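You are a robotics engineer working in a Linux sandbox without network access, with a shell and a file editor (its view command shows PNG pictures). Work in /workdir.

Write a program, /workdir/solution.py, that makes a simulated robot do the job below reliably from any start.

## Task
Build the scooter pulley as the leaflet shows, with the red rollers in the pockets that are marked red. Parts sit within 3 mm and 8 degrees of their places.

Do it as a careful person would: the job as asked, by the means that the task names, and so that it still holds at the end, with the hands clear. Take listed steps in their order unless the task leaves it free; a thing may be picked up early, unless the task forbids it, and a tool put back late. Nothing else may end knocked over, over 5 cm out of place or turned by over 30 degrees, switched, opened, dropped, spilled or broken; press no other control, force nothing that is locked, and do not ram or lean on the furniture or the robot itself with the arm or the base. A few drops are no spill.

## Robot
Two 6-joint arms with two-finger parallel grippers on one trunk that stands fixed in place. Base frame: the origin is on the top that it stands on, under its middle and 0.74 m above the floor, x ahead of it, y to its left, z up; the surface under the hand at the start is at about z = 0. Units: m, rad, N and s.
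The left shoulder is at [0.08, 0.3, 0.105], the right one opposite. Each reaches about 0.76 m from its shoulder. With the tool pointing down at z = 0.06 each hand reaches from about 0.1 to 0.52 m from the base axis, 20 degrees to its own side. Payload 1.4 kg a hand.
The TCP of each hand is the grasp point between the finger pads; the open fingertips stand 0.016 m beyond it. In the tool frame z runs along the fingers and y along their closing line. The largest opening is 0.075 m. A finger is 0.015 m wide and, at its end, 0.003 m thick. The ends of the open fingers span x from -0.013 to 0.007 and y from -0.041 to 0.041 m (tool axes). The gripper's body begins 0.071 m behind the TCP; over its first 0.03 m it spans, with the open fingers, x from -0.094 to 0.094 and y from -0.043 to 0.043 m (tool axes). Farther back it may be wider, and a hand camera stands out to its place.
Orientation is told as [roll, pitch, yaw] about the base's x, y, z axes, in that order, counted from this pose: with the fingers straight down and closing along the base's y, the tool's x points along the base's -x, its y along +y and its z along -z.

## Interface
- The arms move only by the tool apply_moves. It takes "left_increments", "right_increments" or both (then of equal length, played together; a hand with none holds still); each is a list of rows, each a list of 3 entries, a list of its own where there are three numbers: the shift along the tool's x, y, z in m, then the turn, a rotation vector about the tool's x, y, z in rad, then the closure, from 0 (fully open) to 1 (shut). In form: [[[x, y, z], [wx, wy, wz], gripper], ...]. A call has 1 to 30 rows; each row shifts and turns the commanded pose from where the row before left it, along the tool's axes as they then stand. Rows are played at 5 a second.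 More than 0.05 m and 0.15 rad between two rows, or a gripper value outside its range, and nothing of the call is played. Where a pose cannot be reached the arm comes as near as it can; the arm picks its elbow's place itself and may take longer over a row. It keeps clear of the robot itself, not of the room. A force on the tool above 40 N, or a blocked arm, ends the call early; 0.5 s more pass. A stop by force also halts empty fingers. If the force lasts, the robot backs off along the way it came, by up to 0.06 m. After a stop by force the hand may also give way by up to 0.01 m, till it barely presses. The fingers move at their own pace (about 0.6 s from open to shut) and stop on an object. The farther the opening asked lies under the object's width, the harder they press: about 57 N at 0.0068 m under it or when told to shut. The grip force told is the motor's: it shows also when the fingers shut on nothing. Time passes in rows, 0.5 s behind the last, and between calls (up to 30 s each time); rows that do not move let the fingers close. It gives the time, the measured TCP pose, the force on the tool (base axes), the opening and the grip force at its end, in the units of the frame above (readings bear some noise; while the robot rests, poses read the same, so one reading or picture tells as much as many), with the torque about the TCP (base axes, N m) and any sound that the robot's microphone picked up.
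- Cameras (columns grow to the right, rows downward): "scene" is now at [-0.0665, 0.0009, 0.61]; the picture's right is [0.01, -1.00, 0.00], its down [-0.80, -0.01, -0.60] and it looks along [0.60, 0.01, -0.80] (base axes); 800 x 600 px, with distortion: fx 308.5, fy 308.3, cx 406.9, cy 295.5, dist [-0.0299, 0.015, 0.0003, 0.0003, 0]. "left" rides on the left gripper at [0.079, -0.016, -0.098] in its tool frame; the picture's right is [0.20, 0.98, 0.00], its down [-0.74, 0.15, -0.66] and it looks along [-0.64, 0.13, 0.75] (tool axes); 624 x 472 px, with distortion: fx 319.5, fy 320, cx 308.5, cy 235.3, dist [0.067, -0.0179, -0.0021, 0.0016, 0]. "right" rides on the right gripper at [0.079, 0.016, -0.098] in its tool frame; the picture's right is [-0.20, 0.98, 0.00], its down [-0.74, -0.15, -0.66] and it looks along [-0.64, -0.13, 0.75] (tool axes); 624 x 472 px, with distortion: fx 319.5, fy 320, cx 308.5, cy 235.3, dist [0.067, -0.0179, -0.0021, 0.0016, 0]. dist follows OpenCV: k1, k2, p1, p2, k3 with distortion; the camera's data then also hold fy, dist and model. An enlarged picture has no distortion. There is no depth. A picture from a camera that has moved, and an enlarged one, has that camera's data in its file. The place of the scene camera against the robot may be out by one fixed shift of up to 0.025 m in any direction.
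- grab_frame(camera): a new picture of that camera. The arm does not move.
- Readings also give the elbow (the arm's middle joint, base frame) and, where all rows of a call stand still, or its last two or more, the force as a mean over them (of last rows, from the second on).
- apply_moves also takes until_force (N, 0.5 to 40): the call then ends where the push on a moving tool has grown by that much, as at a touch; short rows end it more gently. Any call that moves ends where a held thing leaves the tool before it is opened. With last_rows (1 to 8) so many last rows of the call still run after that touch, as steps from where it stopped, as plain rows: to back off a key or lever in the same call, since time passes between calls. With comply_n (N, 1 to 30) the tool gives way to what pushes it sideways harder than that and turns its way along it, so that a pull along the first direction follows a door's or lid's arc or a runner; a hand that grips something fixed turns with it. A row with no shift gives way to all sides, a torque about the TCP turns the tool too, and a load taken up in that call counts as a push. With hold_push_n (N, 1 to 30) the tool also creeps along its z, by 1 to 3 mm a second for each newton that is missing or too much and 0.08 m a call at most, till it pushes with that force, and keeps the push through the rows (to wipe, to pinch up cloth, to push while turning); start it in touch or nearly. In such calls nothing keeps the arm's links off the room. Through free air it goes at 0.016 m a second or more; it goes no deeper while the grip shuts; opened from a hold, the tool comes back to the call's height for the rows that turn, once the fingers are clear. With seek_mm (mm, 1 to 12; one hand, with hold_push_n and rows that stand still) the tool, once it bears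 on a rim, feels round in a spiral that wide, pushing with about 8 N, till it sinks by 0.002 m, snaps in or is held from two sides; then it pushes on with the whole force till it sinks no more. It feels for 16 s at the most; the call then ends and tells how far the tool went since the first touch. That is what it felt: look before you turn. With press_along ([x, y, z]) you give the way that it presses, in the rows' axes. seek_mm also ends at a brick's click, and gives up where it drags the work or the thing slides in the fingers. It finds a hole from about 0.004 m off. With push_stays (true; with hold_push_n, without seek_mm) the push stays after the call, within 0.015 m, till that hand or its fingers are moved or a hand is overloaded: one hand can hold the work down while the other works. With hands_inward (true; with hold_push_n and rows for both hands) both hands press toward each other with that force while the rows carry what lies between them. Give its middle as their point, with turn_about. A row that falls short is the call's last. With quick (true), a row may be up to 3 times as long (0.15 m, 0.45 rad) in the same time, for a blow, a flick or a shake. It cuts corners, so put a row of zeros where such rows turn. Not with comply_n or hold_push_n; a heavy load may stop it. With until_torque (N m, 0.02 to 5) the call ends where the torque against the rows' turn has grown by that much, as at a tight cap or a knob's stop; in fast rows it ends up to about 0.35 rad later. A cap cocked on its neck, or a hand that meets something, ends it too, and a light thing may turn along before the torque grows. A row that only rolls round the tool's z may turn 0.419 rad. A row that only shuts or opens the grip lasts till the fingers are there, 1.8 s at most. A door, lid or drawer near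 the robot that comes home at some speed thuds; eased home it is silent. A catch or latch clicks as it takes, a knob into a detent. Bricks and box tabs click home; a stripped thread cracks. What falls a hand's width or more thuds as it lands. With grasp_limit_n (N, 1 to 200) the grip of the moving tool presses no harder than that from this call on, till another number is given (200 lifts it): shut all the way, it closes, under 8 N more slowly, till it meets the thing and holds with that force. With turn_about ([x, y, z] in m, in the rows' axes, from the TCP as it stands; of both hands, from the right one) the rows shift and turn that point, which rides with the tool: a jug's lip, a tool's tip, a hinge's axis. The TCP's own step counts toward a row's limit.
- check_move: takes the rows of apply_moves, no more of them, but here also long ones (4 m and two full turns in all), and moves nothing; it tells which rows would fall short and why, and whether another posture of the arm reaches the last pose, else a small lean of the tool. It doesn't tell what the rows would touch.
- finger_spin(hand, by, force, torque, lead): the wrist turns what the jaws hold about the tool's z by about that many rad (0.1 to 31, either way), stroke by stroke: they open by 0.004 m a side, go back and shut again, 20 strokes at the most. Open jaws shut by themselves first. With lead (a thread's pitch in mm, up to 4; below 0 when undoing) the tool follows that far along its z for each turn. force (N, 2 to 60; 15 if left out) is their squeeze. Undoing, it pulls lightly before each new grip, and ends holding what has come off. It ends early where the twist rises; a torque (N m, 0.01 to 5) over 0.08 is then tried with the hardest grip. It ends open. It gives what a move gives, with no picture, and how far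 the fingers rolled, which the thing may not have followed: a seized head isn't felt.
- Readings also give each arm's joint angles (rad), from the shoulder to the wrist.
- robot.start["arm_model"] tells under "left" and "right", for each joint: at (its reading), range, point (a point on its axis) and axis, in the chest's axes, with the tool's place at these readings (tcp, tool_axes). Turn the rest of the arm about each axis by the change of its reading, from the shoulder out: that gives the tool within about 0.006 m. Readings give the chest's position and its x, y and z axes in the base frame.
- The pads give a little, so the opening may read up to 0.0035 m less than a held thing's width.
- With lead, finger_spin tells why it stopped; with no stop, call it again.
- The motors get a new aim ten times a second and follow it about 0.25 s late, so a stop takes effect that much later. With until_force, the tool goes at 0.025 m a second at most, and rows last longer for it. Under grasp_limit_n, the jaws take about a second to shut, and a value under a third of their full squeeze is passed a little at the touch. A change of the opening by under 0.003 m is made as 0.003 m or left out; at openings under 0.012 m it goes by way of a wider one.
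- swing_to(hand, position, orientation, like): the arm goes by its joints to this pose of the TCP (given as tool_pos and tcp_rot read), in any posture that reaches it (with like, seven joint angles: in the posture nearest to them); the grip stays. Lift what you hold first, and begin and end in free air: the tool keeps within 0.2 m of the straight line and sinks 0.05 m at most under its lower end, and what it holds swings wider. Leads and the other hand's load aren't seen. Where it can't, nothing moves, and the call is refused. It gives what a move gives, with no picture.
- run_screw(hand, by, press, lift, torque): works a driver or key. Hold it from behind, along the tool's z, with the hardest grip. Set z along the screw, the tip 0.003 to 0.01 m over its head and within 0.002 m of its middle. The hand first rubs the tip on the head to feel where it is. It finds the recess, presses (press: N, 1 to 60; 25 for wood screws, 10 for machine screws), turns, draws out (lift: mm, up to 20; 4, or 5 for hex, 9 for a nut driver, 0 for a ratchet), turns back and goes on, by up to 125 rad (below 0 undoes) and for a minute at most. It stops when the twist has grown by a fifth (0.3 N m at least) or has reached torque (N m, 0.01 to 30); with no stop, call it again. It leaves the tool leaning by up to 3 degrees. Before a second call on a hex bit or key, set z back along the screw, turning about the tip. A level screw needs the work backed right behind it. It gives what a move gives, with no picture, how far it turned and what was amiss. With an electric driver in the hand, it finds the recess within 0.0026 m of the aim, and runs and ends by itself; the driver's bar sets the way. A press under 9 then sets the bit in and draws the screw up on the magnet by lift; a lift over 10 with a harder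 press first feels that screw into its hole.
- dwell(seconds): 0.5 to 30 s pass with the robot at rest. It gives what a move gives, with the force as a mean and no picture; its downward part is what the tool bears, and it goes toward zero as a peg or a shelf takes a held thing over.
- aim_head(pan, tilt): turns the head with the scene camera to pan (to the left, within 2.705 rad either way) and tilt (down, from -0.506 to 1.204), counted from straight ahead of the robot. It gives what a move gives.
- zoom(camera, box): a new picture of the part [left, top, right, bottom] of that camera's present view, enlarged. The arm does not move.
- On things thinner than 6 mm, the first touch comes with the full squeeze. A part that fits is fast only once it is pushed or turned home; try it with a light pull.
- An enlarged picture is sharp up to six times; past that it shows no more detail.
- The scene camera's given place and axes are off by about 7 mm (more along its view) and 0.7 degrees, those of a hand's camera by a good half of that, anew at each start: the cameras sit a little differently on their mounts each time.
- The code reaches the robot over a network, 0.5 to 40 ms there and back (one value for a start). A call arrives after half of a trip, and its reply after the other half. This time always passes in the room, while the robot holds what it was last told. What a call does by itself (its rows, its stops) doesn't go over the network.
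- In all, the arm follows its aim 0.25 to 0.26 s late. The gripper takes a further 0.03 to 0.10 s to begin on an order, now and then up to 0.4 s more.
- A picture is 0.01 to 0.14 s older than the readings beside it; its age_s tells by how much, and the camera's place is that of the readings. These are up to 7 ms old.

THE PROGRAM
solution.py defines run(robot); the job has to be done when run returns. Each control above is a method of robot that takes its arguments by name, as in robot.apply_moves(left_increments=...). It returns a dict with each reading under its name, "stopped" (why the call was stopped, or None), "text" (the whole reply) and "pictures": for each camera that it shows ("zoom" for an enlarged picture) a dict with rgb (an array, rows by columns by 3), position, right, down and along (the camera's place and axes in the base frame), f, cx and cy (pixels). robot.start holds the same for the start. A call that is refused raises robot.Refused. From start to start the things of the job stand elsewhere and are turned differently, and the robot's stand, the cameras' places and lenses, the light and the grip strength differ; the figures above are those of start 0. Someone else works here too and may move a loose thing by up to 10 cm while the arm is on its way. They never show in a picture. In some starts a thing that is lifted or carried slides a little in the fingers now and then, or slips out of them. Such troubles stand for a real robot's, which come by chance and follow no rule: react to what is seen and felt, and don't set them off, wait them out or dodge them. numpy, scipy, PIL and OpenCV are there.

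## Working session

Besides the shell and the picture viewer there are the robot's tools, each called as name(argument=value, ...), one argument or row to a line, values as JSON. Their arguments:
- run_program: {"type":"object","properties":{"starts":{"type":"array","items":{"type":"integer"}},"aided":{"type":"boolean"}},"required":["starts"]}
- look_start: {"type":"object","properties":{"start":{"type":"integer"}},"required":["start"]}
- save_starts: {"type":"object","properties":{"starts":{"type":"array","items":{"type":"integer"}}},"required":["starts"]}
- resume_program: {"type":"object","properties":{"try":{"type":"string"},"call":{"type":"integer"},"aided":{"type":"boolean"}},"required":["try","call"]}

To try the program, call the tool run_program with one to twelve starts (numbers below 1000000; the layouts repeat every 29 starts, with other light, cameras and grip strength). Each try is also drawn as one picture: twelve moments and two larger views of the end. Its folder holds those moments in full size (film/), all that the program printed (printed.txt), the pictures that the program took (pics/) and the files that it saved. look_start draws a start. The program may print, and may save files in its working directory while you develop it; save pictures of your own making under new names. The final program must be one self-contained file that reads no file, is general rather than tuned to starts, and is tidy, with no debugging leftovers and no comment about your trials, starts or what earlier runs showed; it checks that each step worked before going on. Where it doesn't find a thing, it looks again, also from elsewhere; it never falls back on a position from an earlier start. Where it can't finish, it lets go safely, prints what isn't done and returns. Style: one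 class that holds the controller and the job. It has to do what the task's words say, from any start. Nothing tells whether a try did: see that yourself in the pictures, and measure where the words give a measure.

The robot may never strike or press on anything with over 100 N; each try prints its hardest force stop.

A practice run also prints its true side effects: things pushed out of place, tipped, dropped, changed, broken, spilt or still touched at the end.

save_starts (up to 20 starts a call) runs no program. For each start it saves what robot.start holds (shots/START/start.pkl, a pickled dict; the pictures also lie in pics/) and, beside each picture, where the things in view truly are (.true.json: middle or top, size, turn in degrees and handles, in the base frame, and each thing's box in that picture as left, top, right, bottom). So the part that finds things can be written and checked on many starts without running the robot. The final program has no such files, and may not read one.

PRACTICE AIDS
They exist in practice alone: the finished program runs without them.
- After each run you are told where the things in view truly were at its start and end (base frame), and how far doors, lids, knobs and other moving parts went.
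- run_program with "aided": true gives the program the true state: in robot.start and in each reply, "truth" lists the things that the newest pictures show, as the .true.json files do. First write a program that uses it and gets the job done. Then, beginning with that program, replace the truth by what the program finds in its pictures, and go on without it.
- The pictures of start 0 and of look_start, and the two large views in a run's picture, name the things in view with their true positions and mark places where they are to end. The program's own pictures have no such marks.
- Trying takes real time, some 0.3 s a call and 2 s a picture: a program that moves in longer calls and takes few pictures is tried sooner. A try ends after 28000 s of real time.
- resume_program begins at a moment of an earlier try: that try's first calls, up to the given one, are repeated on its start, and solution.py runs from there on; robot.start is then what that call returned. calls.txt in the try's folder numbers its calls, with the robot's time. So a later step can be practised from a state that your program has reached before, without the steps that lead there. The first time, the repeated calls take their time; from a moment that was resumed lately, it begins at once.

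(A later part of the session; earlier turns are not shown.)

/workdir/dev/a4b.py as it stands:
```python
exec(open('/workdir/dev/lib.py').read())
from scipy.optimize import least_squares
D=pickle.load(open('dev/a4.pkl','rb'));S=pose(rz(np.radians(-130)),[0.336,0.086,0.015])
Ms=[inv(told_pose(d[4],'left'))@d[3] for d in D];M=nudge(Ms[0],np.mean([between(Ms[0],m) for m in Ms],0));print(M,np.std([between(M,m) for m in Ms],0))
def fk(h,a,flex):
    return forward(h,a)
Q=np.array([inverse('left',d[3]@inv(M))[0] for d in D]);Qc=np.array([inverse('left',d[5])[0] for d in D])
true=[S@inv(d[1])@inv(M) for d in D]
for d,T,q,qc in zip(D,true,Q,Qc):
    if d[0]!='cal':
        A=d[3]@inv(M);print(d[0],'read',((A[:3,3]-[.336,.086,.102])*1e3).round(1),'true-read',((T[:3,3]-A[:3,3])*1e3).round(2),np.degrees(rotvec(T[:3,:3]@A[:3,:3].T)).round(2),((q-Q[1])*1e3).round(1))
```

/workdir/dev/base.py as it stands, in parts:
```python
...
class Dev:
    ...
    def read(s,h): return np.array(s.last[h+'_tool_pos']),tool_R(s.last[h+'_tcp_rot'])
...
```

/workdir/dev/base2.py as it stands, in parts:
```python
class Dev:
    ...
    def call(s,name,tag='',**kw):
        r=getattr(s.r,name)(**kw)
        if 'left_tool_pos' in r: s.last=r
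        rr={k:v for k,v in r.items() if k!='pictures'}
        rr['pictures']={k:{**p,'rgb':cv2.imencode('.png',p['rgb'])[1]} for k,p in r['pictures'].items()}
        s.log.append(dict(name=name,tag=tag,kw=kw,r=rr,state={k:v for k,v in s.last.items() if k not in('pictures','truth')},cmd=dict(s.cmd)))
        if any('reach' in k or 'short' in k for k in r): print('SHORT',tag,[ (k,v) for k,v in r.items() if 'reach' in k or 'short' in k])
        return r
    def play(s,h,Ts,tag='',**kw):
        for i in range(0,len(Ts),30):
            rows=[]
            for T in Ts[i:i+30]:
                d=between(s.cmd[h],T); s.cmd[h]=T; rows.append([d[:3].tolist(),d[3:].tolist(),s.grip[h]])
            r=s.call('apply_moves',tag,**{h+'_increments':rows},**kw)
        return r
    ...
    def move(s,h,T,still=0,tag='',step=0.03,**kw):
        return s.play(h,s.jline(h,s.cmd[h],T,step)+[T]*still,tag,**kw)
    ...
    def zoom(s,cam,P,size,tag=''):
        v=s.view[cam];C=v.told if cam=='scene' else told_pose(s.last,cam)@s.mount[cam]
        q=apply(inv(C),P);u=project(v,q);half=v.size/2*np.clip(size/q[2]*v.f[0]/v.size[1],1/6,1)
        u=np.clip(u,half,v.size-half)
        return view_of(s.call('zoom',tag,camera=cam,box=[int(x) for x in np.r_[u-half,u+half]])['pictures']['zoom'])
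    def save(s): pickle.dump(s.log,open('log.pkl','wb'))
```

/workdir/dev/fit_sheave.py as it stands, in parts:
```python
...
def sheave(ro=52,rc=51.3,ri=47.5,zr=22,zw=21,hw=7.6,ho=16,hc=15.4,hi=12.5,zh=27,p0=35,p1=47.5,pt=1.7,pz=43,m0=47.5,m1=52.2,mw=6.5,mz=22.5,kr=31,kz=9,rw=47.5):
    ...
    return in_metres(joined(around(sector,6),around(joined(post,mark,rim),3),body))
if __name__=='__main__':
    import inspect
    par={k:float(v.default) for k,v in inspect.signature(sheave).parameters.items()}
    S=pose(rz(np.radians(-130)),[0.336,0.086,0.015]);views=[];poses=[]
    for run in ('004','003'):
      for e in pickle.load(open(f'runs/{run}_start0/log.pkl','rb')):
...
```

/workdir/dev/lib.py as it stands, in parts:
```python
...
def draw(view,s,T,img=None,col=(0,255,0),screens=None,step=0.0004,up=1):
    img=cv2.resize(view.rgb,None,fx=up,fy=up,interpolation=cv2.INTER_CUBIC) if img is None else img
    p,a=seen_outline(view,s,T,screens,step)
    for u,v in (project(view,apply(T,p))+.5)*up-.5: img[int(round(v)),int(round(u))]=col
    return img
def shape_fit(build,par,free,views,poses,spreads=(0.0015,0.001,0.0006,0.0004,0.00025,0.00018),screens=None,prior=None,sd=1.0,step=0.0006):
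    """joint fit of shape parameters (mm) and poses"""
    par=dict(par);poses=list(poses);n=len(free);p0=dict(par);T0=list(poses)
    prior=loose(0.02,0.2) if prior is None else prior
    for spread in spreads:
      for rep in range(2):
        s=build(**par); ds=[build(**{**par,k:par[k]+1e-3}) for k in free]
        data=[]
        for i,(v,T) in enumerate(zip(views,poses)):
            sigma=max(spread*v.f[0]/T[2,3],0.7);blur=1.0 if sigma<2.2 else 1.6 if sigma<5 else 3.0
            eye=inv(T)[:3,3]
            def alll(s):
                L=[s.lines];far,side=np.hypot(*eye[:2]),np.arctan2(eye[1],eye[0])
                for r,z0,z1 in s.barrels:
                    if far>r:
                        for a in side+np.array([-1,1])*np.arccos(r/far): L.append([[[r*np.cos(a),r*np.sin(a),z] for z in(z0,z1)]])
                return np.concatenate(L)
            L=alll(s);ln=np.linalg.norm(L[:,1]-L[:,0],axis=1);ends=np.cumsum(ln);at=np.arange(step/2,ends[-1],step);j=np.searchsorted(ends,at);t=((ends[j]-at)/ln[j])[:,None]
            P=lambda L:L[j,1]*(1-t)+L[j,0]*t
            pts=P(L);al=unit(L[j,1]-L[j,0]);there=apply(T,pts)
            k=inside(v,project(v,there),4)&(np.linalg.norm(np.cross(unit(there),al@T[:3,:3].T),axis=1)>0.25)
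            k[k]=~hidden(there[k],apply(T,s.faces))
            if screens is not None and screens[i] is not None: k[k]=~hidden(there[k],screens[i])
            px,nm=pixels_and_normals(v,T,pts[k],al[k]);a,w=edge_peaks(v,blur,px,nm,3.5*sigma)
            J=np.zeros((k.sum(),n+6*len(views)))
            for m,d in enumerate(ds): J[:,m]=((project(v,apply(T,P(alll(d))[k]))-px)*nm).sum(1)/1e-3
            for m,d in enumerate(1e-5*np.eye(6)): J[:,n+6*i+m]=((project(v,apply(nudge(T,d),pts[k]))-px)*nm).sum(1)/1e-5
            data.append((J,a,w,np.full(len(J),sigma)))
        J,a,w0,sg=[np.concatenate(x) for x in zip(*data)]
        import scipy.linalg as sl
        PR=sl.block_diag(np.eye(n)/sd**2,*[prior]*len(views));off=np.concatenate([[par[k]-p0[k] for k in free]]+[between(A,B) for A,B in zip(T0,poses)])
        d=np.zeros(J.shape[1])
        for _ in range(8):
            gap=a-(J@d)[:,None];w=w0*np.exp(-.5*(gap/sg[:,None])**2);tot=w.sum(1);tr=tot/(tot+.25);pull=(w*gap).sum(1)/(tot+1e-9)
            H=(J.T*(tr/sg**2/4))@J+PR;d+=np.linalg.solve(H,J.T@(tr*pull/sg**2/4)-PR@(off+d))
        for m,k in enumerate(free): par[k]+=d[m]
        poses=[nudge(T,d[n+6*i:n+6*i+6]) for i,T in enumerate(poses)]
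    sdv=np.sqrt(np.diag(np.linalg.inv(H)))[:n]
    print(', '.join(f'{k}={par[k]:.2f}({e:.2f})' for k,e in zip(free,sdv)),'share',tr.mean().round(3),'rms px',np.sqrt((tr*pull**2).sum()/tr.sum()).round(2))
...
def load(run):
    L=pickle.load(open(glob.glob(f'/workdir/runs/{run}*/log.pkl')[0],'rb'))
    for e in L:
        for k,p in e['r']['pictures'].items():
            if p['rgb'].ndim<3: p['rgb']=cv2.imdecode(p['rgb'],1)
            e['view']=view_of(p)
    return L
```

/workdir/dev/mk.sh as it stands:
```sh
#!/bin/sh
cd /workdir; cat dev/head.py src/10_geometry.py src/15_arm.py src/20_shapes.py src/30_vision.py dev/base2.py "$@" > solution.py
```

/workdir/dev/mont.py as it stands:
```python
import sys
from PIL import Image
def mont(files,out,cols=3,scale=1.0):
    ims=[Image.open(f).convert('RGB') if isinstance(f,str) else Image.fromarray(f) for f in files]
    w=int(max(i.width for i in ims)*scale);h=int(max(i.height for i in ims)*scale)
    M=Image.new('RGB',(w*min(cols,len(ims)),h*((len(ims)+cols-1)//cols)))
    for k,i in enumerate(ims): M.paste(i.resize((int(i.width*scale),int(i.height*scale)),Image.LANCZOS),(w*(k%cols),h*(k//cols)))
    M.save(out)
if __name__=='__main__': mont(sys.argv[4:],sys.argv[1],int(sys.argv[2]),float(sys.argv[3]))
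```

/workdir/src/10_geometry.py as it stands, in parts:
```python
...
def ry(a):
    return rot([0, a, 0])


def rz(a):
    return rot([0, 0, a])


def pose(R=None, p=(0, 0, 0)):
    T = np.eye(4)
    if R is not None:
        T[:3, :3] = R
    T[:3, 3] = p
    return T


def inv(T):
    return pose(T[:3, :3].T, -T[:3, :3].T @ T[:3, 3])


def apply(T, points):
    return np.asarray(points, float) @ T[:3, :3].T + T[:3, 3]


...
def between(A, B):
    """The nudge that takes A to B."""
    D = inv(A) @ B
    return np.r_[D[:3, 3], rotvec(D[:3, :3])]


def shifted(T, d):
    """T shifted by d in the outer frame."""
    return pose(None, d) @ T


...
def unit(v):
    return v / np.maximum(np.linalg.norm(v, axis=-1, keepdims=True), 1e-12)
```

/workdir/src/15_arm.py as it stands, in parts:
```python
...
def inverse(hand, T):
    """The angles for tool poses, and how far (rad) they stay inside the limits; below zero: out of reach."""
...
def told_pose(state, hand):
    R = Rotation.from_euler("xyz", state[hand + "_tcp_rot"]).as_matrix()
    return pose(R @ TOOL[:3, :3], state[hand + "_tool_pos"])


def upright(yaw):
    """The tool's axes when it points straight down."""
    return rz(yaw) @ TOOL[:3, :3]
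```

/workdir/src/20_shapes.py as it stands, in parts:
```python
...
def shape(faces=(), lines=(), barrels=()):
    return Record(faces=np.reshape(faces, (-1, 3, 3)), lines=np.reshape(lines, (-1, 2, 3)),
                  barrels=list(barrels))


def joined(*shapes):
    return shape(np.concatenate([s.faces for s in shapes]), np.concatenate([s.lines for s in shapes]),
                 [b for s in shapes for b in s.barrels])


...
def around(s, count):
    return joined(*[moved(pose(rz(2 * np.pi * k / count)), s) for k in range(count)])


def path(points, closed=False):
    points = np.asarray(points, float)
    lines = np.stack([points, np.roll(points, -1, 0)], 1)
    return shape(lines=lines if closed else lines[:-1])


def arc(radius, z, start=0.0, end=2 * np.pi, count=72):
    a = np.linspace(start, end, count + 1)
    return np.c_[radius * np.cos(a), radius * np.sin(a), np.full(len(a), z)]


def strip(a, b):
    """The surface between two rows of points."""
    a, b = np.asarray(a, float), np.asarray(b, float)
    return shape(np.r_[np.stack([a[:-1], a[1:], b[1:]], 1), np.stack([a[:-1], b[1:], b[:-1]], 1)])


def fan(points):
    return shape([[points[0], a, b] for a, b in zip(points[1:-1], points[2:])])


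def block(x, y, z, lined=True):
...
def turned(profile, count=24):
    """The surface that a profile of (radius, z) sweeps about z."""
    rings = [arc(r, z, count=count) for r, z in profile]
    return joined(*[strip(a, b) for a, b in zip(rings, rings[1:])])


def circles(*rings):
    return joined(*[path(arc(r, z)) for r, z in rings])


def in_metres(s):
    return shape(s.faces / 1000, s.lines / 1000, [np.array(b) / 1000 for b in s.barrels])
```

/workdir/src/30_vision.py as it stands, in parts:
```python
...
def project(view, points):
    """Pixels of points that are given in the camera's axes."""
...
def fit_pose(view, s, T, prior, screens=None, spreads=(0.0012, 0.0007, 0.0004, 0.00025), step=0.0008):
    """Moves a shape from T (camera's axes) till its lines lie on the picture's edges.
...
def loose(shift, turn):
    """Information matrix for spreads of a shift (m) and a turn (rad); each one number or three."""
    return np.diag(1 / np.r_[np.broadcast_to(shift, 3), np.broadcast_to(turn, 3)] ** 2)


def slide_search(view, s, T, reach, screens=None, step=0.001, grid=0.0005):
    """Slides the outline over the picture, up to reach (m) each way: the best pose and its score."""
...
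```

View /workdir/pics/m1.png

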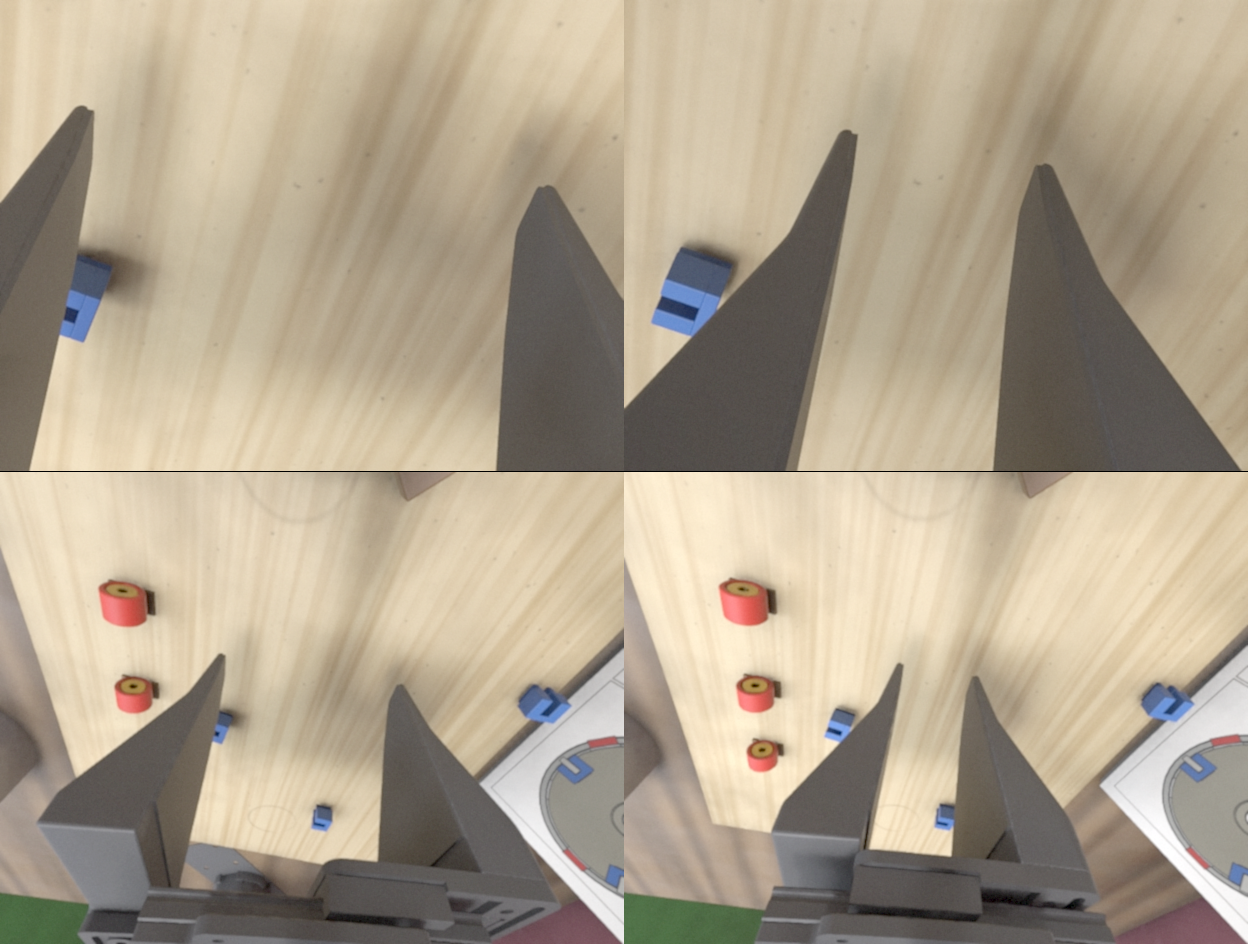

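```bash
cd /workdir
cat > dev/e5.py <<'EOF'
def run(robot):
    d=Dev(robot); h='left'
    TT={t['name']:np.array(t['centre']) for t in robot.start['truth']}
    S=TT['pulley sheave']
    try:
        T0=pose(upright(-0.6),S+[0,0,0.055]); d.move(h,shifted(T0,[0,0,.02])); d.move(h,T0)
        for k in range(4): d.zoom(h,S,0.125,'rest')
        for k in range(3): d.call('dwell',seconds=1); d.zoom(h,S,0.125,'rest')
        for k in range(3): d.play(h,[d.cmd[h]]); d.zoom(h,S,0.125,'rest')
        def visit(P,R,back,size,tag):
            T=pose(R,P-R@[-0.8*back,0,back+.005]); d.move(h,shifted(d.cmd[h],[0,0,max(0,.095-d.cmd[h][2,3])])); d.move(h,shifted(T,[0,0,max(0,.095-T[2,3])])); d.move(h,T); d.zoom(h,P,size,tag)
        for yaw,tilt in ((-0.7,0.3),(0.4,0.4),(-1.6,0.4),(1.2,0.4)): visit(TT['ramp plate'],ry(-tilt)@upright(yaw),0.04,0.12,'plate')
        for yaw,tilt in ((-0.7,0.0),(0.87,0.0),(0.1,0.2),(-1.5,0)): visit(np.array([0.4,0.267,0.024]),ry(-tilt)@upright(yaw),0.03,0.05,'roller')
        for yaw,tilt in ((-0.7,0.3),(-.1,0.3),(-1.3,0.3)): visit(TT['pulley boss'],rz(-.6)@ry(-tilt)@upright(yaw+.6),0.035,0.06,'boss')
        for yaw,tilt in ((-0.7,0.0),(-2.2,0.0)): visit(np.array([0.206,0.031,0.024]),upright(yaw),0.03,0.05,'red')
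        for yaw,tilt in ((-0.86,-0.5),(-2.4,-.6),(.4,-.6)): visit(np.array([0.201,-0.049,0.023]),rz(yaw)@ry(-tilt)@upright(0),0.06,0.05,'shoe') if inverse(h,pose(rz(yaw)@ry(-tilt)@upright(0),[.2,-.03,.1]))[1]>.1 else print('skip')
        d.move(h,shifted(d.cmd[h],[0,0,max(0,.11-d.cmd[h][2,3])]))
        P=np.array([0.22,-0.1,0.3]);z=np.array([0.12,-1,0.]);z=unit(z);e=d.view['scene'].told[:3,3]-P;e=unit(e-z*(e@z))
        for x in (np.cross(e,z),-np.cross(e,z),e,-e):
            T=pose(np.c_[x,np.cross(z,x),z],P)
            if inverse(h,T)[1]>0.03:
                d.move(h,T); d.zoom('scene',P-z*.12,0.25,'hand'); d.zoom('scene',P-z*.03,0.11,'hand')
    finally: d.save()
EOF
dev/mk.sh dev/e5.py
```

```text
(no output)
```

run_program(
  starts=[0],
  aided=true,
)

```text
start 0: the program ran to its end; ended at 84 s after 81 calls; force stops 0; side effects: none; picture: runs/007_start0/film.png
truly, at the start (base frame, m): red roller middle [0.206, 0.031, 0.024], turned -40.0 degrees; yellow roller middle [0.365, 0.224, 0.024], turned -40.0 degrees; red roller middle [0.171, -0.011, 0.024], turned -40.0 degrees; yellow roller middle [0.4, 0.267, 0.024], turned -40.0 degrees; red roller middle [0.136, -0.053, 0.024], turned -40.0 degrees; yellow roller middle [0.435, 0.309, 0.024], turned -40.0 degrees; pulley boss middle [0.476, 0.033, 0.029], turned 7.0 degrees; ramp plate middle [0.528, 0.232, 0.03], turned -130.0 degrees; guide shoe middle [0.201, -0.049, 0.023], turned 131.0 degrees; guide shoe middle [0.375, -0.1, 0.023], turned 52.0 degrees; guide shoe middle [0.222, -0.165, 0.023], turned 139.0 degrees; pulley sheave middle [0.336, 0.086, 0.037], turned -130.0 degrees; pulley board middle [0.351, 0.073, 0.015], turned -130.0 degrees; leaflet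 middle [0.548, -0.089, 0.133], turned -130.0 degrees
truly, at the end (base frame, m): red roller middle [0.206, 0.031, 0.024], turned -40.0 degrees; yellow roller middle [0.365, 0.224, 0.024], turned -40.0 degrees; red roller middle [0.171, -0.011, 0.024], turned -40.0 degrees; yellow roller middle [0.4, 0.267, 0.024], turned -40.0 degrees; red roller middle [0.136, -0.053, 0.024], turned -40.0 degrees; yellow roller middle [0.435, 0.309, 0.024], turned -40.0 degrees; ramp plate middle [0.528, 0.232, 0.03], turned -130.0 degrees; guide shoe middle [0.201, -0.049, 0.023], turned 131.0 degrees; guide shoe middle [0.375, -0.1, 0.023], turned 52.0 degrees; guide shoe middle [0.222, -0.165, 0.023], turned 139.0 degrees; leaflet middle [0.548, -0.089, 0.133], turned -130.0 degrees; pulley sheave middle [0.336, 0.086, 0.037], turned -130.0 degrees; pulley board middle [0.351, 0.073, 0.015], turned -130.0 degrees
skip
skip
```

```bash
cd /workdir; cat > dev/a5.py <<'EOF'
exec(open('/workdir/dev/fit_sheave.py').read().split("if __name__")[0])
par,_=pickle.load(open('dev/sheave_par.pkl','rb'));par['hc']=15.2
L=load('007');S=pose(rz(np.radians(-130)),[0.336,0.086,0.015]);M=sheave(**par)
Mo=None
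for e in L:
  if e['tag']=='rest':
    v=e['view'];T=inv(v.told)@S
    if Mo is None: Mo=inv(told_pose(e['state'],'left'))@v.told
    T,sc=slide_search(v,M,T,0.018,step=0.002,grid=0.0007);r=fit_pose(v,M,T,loose(.01,.1),spreads=(.003,.002,.0012,.0007,.0004,.00025))
    print(e['state']['clock'],((S@inv(r.T)@inv(Mo))[:3,3]*1e3).round(2),((v.told@inv(Mo))[:3,3]*1e3).round(2),e['state']['left_tool_pos'])
mont([e['view'].rgb for e in L if e['tag']=='hand'],'pics/m1.png',2,0.9)
mont([e['view'].rgb for e in L if e['tag'] in('plate','roller','boss','red','shoe')],'pics/m2.png',4,0.6)
EOF
python dev/a5.py
```

```text
2.9 [333.7   88.16  97.34] [337.   84.2  98.2] [0.337, 0.0842, 0.0982]
2.9 [333.78  88.1   97.32] [336.99  84.11  98.09] [0.337, 0.0842, 0.0982]
2.9 [333.78  88.09  97.34] [336.99  84.12  98.08] [0.337, 0.0842, 0.0982]
2.9 [333.78  88.09  97.32] [336.98  84.12  98.08] [0.337, 0.0842, 0.0982]
4.7 [333.78  88.09  97.33] [336.97  84.13  98.07] [0.3369, 0.0841, 0.0982]
6.3 [333.78  88.1   97.32] [336.97  84.13  98.07] [0.3369, 0.0841, 0.0982]
7.9 [333.78  88.09  97.33] [336.97  84.13  98.07] [0.3369, 0.0841, 0.0982]
8.7 [333.78  88.1   97.33] [336.97  84.13  98.07] [0.3369, 0.0841, 0.0982]
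9.5 [333.78  88.1   97.31] [336.97  84.13  98.07] [0.3369, 0.0841, 0.0982]
10.3 [333.79  88.1   97.32] [336.97  84.13  98.07] [0.3369, 0.0841, 0.0982]
```

View /workdir/pics/m1.png

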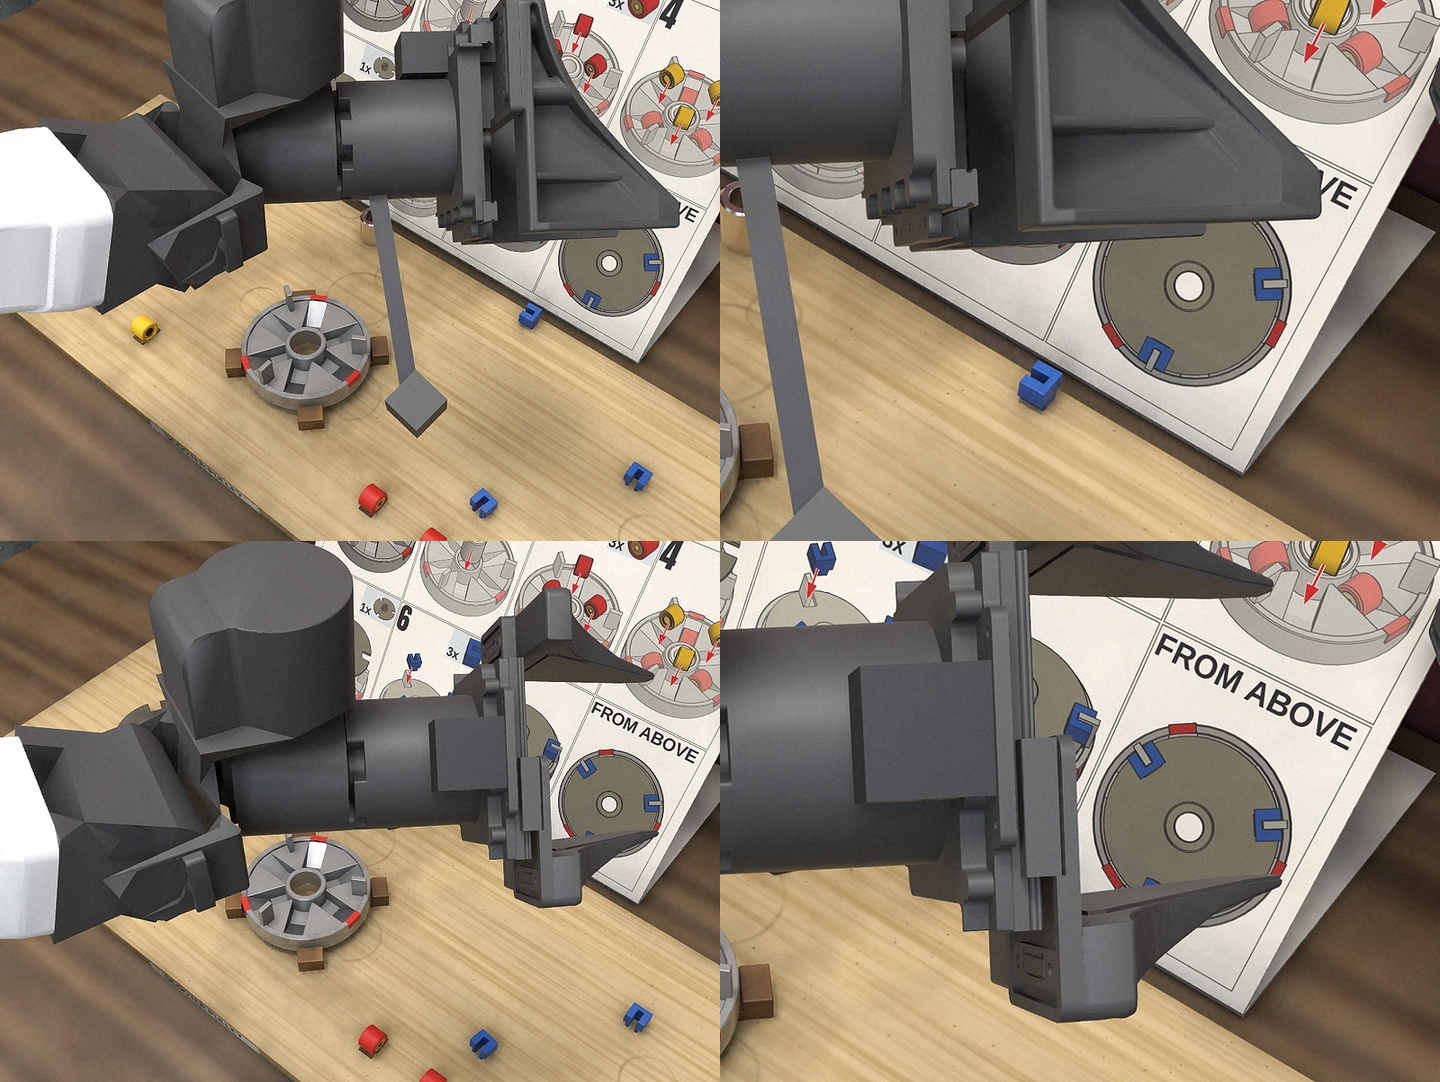

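View /workdir/pics/m2.png

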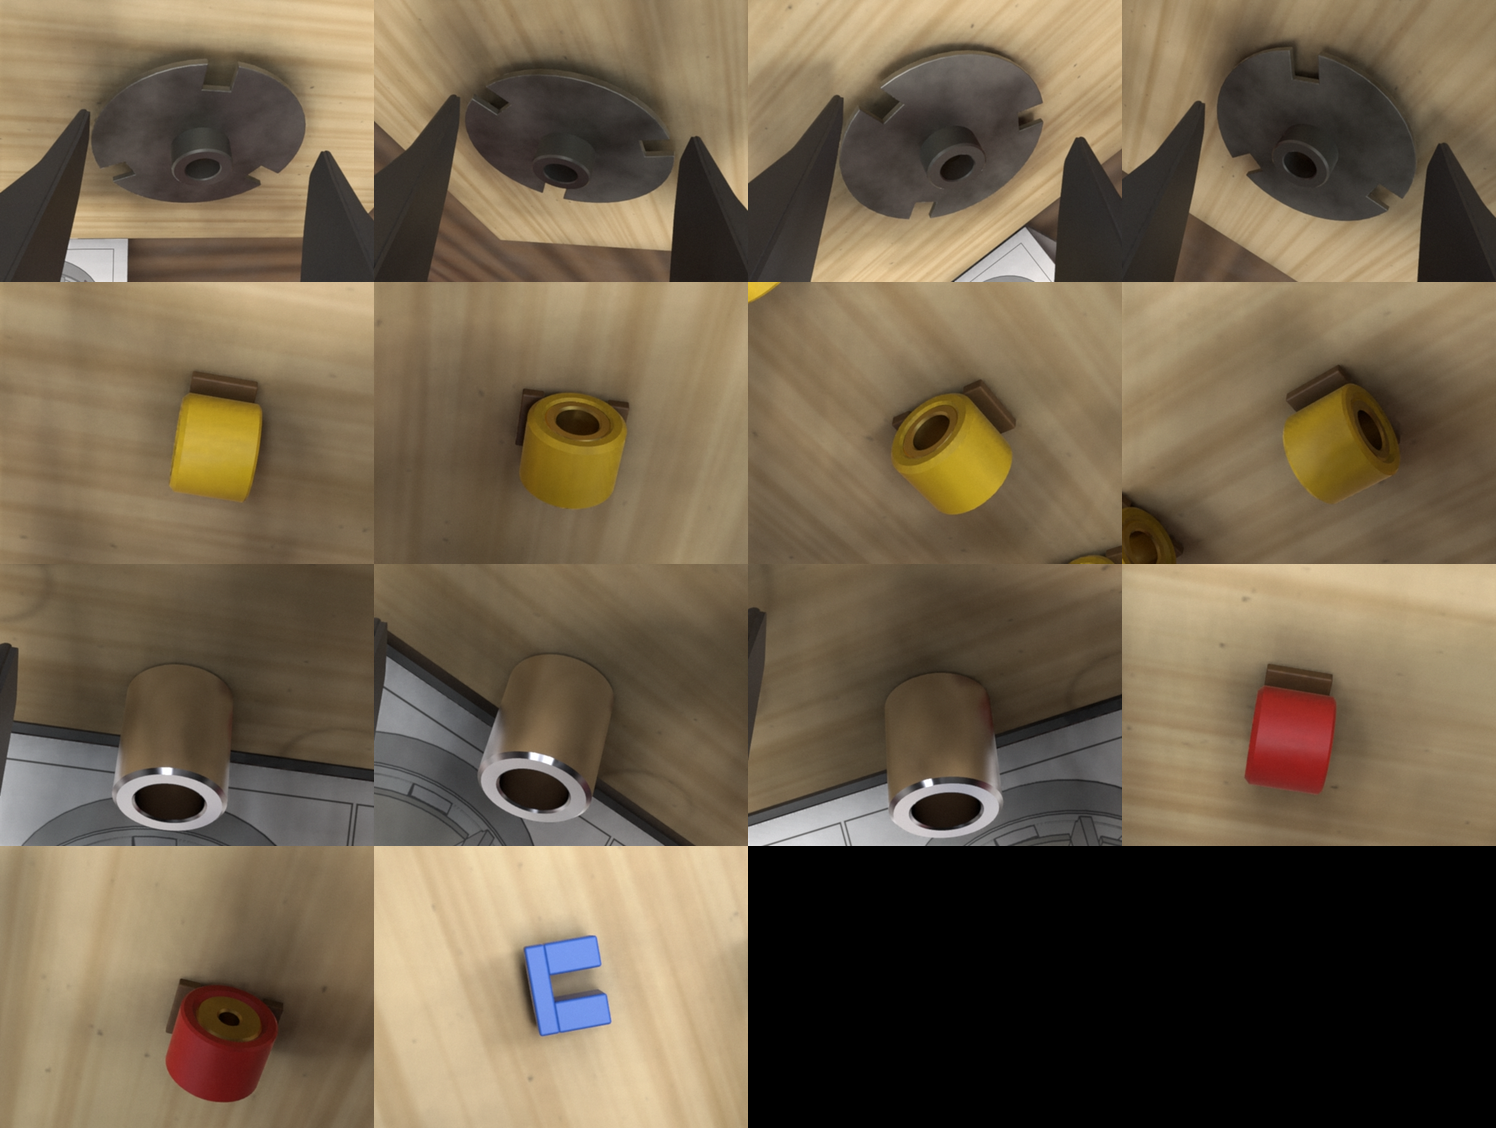

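```bash
cd /workdir; python - <<'EOF'
s=open('dev/lib.py').read()
s=s.replace("sd=1.0,step=0.0006):","sd=1.0,step=0.0006,group=None,extra=None):")
s=s.replace("    prior=loose(0.02","    group=group or list(range(len(views)));extra=extra or [{}]*len(views)\n    prior=loose(0.02")
s=s.replace("        s=build(**par); ds=[build(**{**par,k:par[k]+1e-3}) for k in free]\n","")
s=s.replace("        for i,(v,T) in enumerate(zip(views,poses)):\n","        for i,v in enumerate(views):\n            T=poses[group[i]]\n            if i==0 or extra[i]!=extra[i-1]: s=build(**par,**extra[i]); ds=[build(**{**par,k:par[k]+1e-3},**extra[i]) for k in free]\n")
s=s.replace("n+6*len(views)","n+6*len(poses)").replace("J[:,n+6*i+m]","J[:,n+6*group[i]+m]").replace("[prior]*len(views)","[prior]*len(poses)")
s+='''
import inspect
def defaults(f): return {k:float(v.default) for k,v in inspect.signature(f).parameters.items() if k!='gap'}
'''
open('dev/lib.py','w').write(s)
EOF
cat > dev/fit_parts.py <<'EOF'
exec(open('/workdir/dev/lib.py').read())
L=load('007');L4=load('004');L6=load('006')
def shoe(w=8,x0=-6.5,x1=6.5,xb=-3.5,s=2.5,h=15,hf=5,wf=5,f0=-6.5,f1=6.5):
    def u(x0,x1,w,z): return np.array([[x0,-w,z],[x1,-w,z],[x1,-s,z],[xb,-s,z],[xb,s,z],[x1,s,z],[x1,w,z],[x0,w,z]])
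    out=[]
    for a,b,ww,z0,z1 in((x0,x1,w,hf,h),(f0,f1,wf,0,hf)):
        lo,hi=u(a,b,ww,z0),u(a,b,ww,z1)
        out+=[path(lo,True),shape(lines=np.stack([lo,hi],1)),block((a,xb),(-ww,ww),(z0,z1),False),block((xb,b),(s,ww),(z0,z1),False),block((xb,b),(-ww,-s),(z0,z1),False)]
    return in_metres(joined(path(u(x0,x1,w,h),True),*out))
def plate(R=46,t=3,nw=5.5,nr=34,ho=12,hc=11.3,hi=7.5,h=15):
    a=np.arcsin(nw/R);x=R*np.cos(a)
    edge=lambda z:np.r_[[[x,-nw,z],[nr,-nw,z],[nr,nw,z]],arc(R,z,a,2*np.pi/3-a,24)]
    coarse=np.r_[0:3,3:28:4]
    third=joined(path(edge(t)),path(edge(0)),strip(edge(0)[coarse],edge(t)[coarse]),fan(np.r_[[[0,0,t]],edge(t)[1:3]]),fan(np.r_[[[0,0,t]],[[nr,nw,t]],[rz(2*np.pi/3)@[nr,-nw,t]]]),fan(np.r_[edge(t)[coarse[2:]],[rz(2*np.pi/3)@[nr,-nw,t]]]))
    return in_metres(joined(around(third,3),turned([(ho,t),(ho,h-.7),(hc,h),(hi,h),(hi,0)],16),circles((hc,h),(hi,h),(ho,t)),shape(barrels=[(ho,t,h-.7)])))
def roller(R=9,l=7,lc=6,rc=8.1):
    return in_metres(joined(turned([(0,-l),(rc,-l),(R,-lc),(R,lc),(rc,l),(0,l)],20),circles((rc,l),(rc,-l),(R,lc),(R,-lc)),shape(barrels=[(R,-lc,lc)])))
def boss(R=12,h=28,rc=11,zc=27,ri=7.5,zb=0.8):
    return in_metres(joined(turned([(R,0),(R,zc),(rc,h),(ri,h),(ri,0)],20),circles((rc,h),(ri,h),(R,zc),(R,zb)),shape(barrels=[(R,zb,zc)])))
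def fingers(gap=75,xf=2,zt=7,xb=-7,zb=6,xc=-45,zc=-35,xd=2,t0=2.5,zk=-14,t1=6,t2=24,zd=-42):
    out=[]
    for sg in(1,-1):
        P=lambda x,t,z:np.array([x,sg*(gap/2+t),z]);xk=xf+(xd-xf)*(zt-zk)/(zt-zd)
        A,B,C,D=P(xf,0,zt),P(xb,0,zb),P(xc,0,zc),P(xd,0,zd);A2,K2,D2=P(xf,t0,zt),P(xk,t1,zk),P(xd,t2,zd)
        out+=[path([D,A,B,C]),path([A,A2,K2,D2]),fan([D,A,B,C]),fan([D,A,A2,K2,D2]),fan([C,B,A2,K2,D2])]
    return in_metres(joined(*out))
def go(f,E,S,free,**kw):
    views=[e['view'] for e in E];poses=[]
    for v in views:
        T,sc=slide_search(v,f(),inv(v.told)@S,0.02,step=0.001);poses.append(fit_pose(v,f(),T,loose(.005,.04),spreads=(.002,.0012,.0007)).T)
    par,poses=shape_fit(f,defaults(f),free,views,poses,prior=loose(.01,.05),spreads=(.0008,.0005,.0003,.0002,.00013),**kw)
    print(np.array([((v.told@T)[:3,3]-S[:3,3])*1e3 for v,T in zip(views,poses)]).round(1).tolist())
    out=[]
    for v,T in zip(views,poses):
        c=project(v,apply(T,f().lines.reshape(-1,3))).mean(0).astype(int);im=np.pad(draw(v,f(**par),T),((160,160),(160,160),(0,0)));out.append(im[c[1]:c[1]+320,c[0]:c[0]+320])
    return out
if __name__=='__main__':
    o=go(shoe,[e for e in L4+L if e['tag']=='shoe' and e['name']=='zoom'],pose(rz(np.radians(131)),[.201,-.049,.015]),['x0','x1','xb','s','h','hf','wf','f1'])
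    o+=go(plate,[e for e in L if e['tag']=='plate'],pose(rz(np.radians(-100)),[.528,.232,.022]),['t','nw','nr','ho','hc','hi','h'])[:3]
    o+=go(roller,[e for e in L if e['tag']=='roller'],pose(rz(np.radians(-130))@ry(np.pi/2),[.4,.267,.024]),['l','lc','rc'])
    o+=go(boss,[e for e in L if e['tag']=='boss'],pose(None,[.476,.033,.015]),['rc','zc','ri','zb'])
    mont(o,'pics/m1.png',5)
    E=[e for e in L6 if e['tag'] in('finger','fingerw')][:8];H=[e for e in L if e['tag']=='hand']
    views=[e['view'] for e in E+H];T0=inv(views[0].told)@told_pose(E[0]['state'],'left')
    T,sc=slide_search(views[1],fingers(),T0,0.008);print(sc)
    Ts=[slide_search(H[k]['view'],fingers(),inv(H[k]['view'].told)@told_pose(H[k]['state'],'left'),0.03)[0] for k in(1,3)]
    par,poses=shape_fit(fingers,defaults(fingers),['xb','zb','xc','xd','t0','zk','t1','t2'],views[:8],[T],group=[0]*8,extra=[dict(gap=e['state']['left_finger_gap']*1e3) for e in E],prior=loose(.005,.008),sd=4,spreads=(.003,.002,.001,.0006,.0004,.0002))
    print(between(T0,poses[0])*1e3)
    g=lambda x:(255*(x/255.)**0.6).astype(np.uint8)
    mont([g(draw(views[k],fingers(gap=E[k]['state']['left_finger_gap']*1e3,**par),poses[0])) for k in(0,1,5,7)],'pics/m2.png',2)
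EOF
time python dev/fit_parts.py
```

```text
x0=-6.53(0.10), x1=6.43(0.11), xb=-2.98(0.11), s=2.46(0.02), h=14.63(0.17), hf=4.95(0.13), wf=5.05(0.05), f1=6.47(0.12) share 0.831 rms px 0.63
[[-3.1, -16.0, 2.3], [3.2, -13.5, 0.6], [4.5, -9.1, 0.4], [3.9, -5.3, -0.0], [-0.9, 0.5, -3.6]]
t=0.01(0.02), nw=5.61(0.02), nr=33.61(0.03), ho=12.96(0.03), hc=12.09(0.03), hi=7.32(0.03), h=12.03(0.03) share 0.717 rms px 0.43
[[8.6, 1.6, 6.1], [6.5, 6.0, 6.2], [6.6, -5.4, 8.3], [2.6, 5.9, 4.8]]
l=6.95(0.03), lc=6.90(0.03), rc=8.81(0.03) share 0.711 rms px 1.01
[[6.8, 1.3, -0.7], [2.9, 8.2, -4.1], [7.6, 4.2, -1.3], [6.5, -5.5, -3.7]]
rc=11.63(0.03), zc=28.00(0.03), ri=8.01(0.03), zb=0.49(0.07) share 0.636 rms px 0.87
[[6.3, -6.8, 4.4], [6.5, -2.1, 3.3], [5.7, -9.4, 5.5]]
0.35635621273131285
xb=-10.67(0.26), zb=6.49(0.33), xc=-40.92(0.64), xd=1.44(0.44), t0=2.72(0.05), zk=-19.78(0.33), t1=7.58(0.08), t2=16.86(0.17) share 0.615 rms px 0.75
[ 0.2127  2.9506  9.1397 -0.3449 -1.1132 -3.1526]
real	0m7.639s
user	0m8.785s
sys	0m0.772s
```

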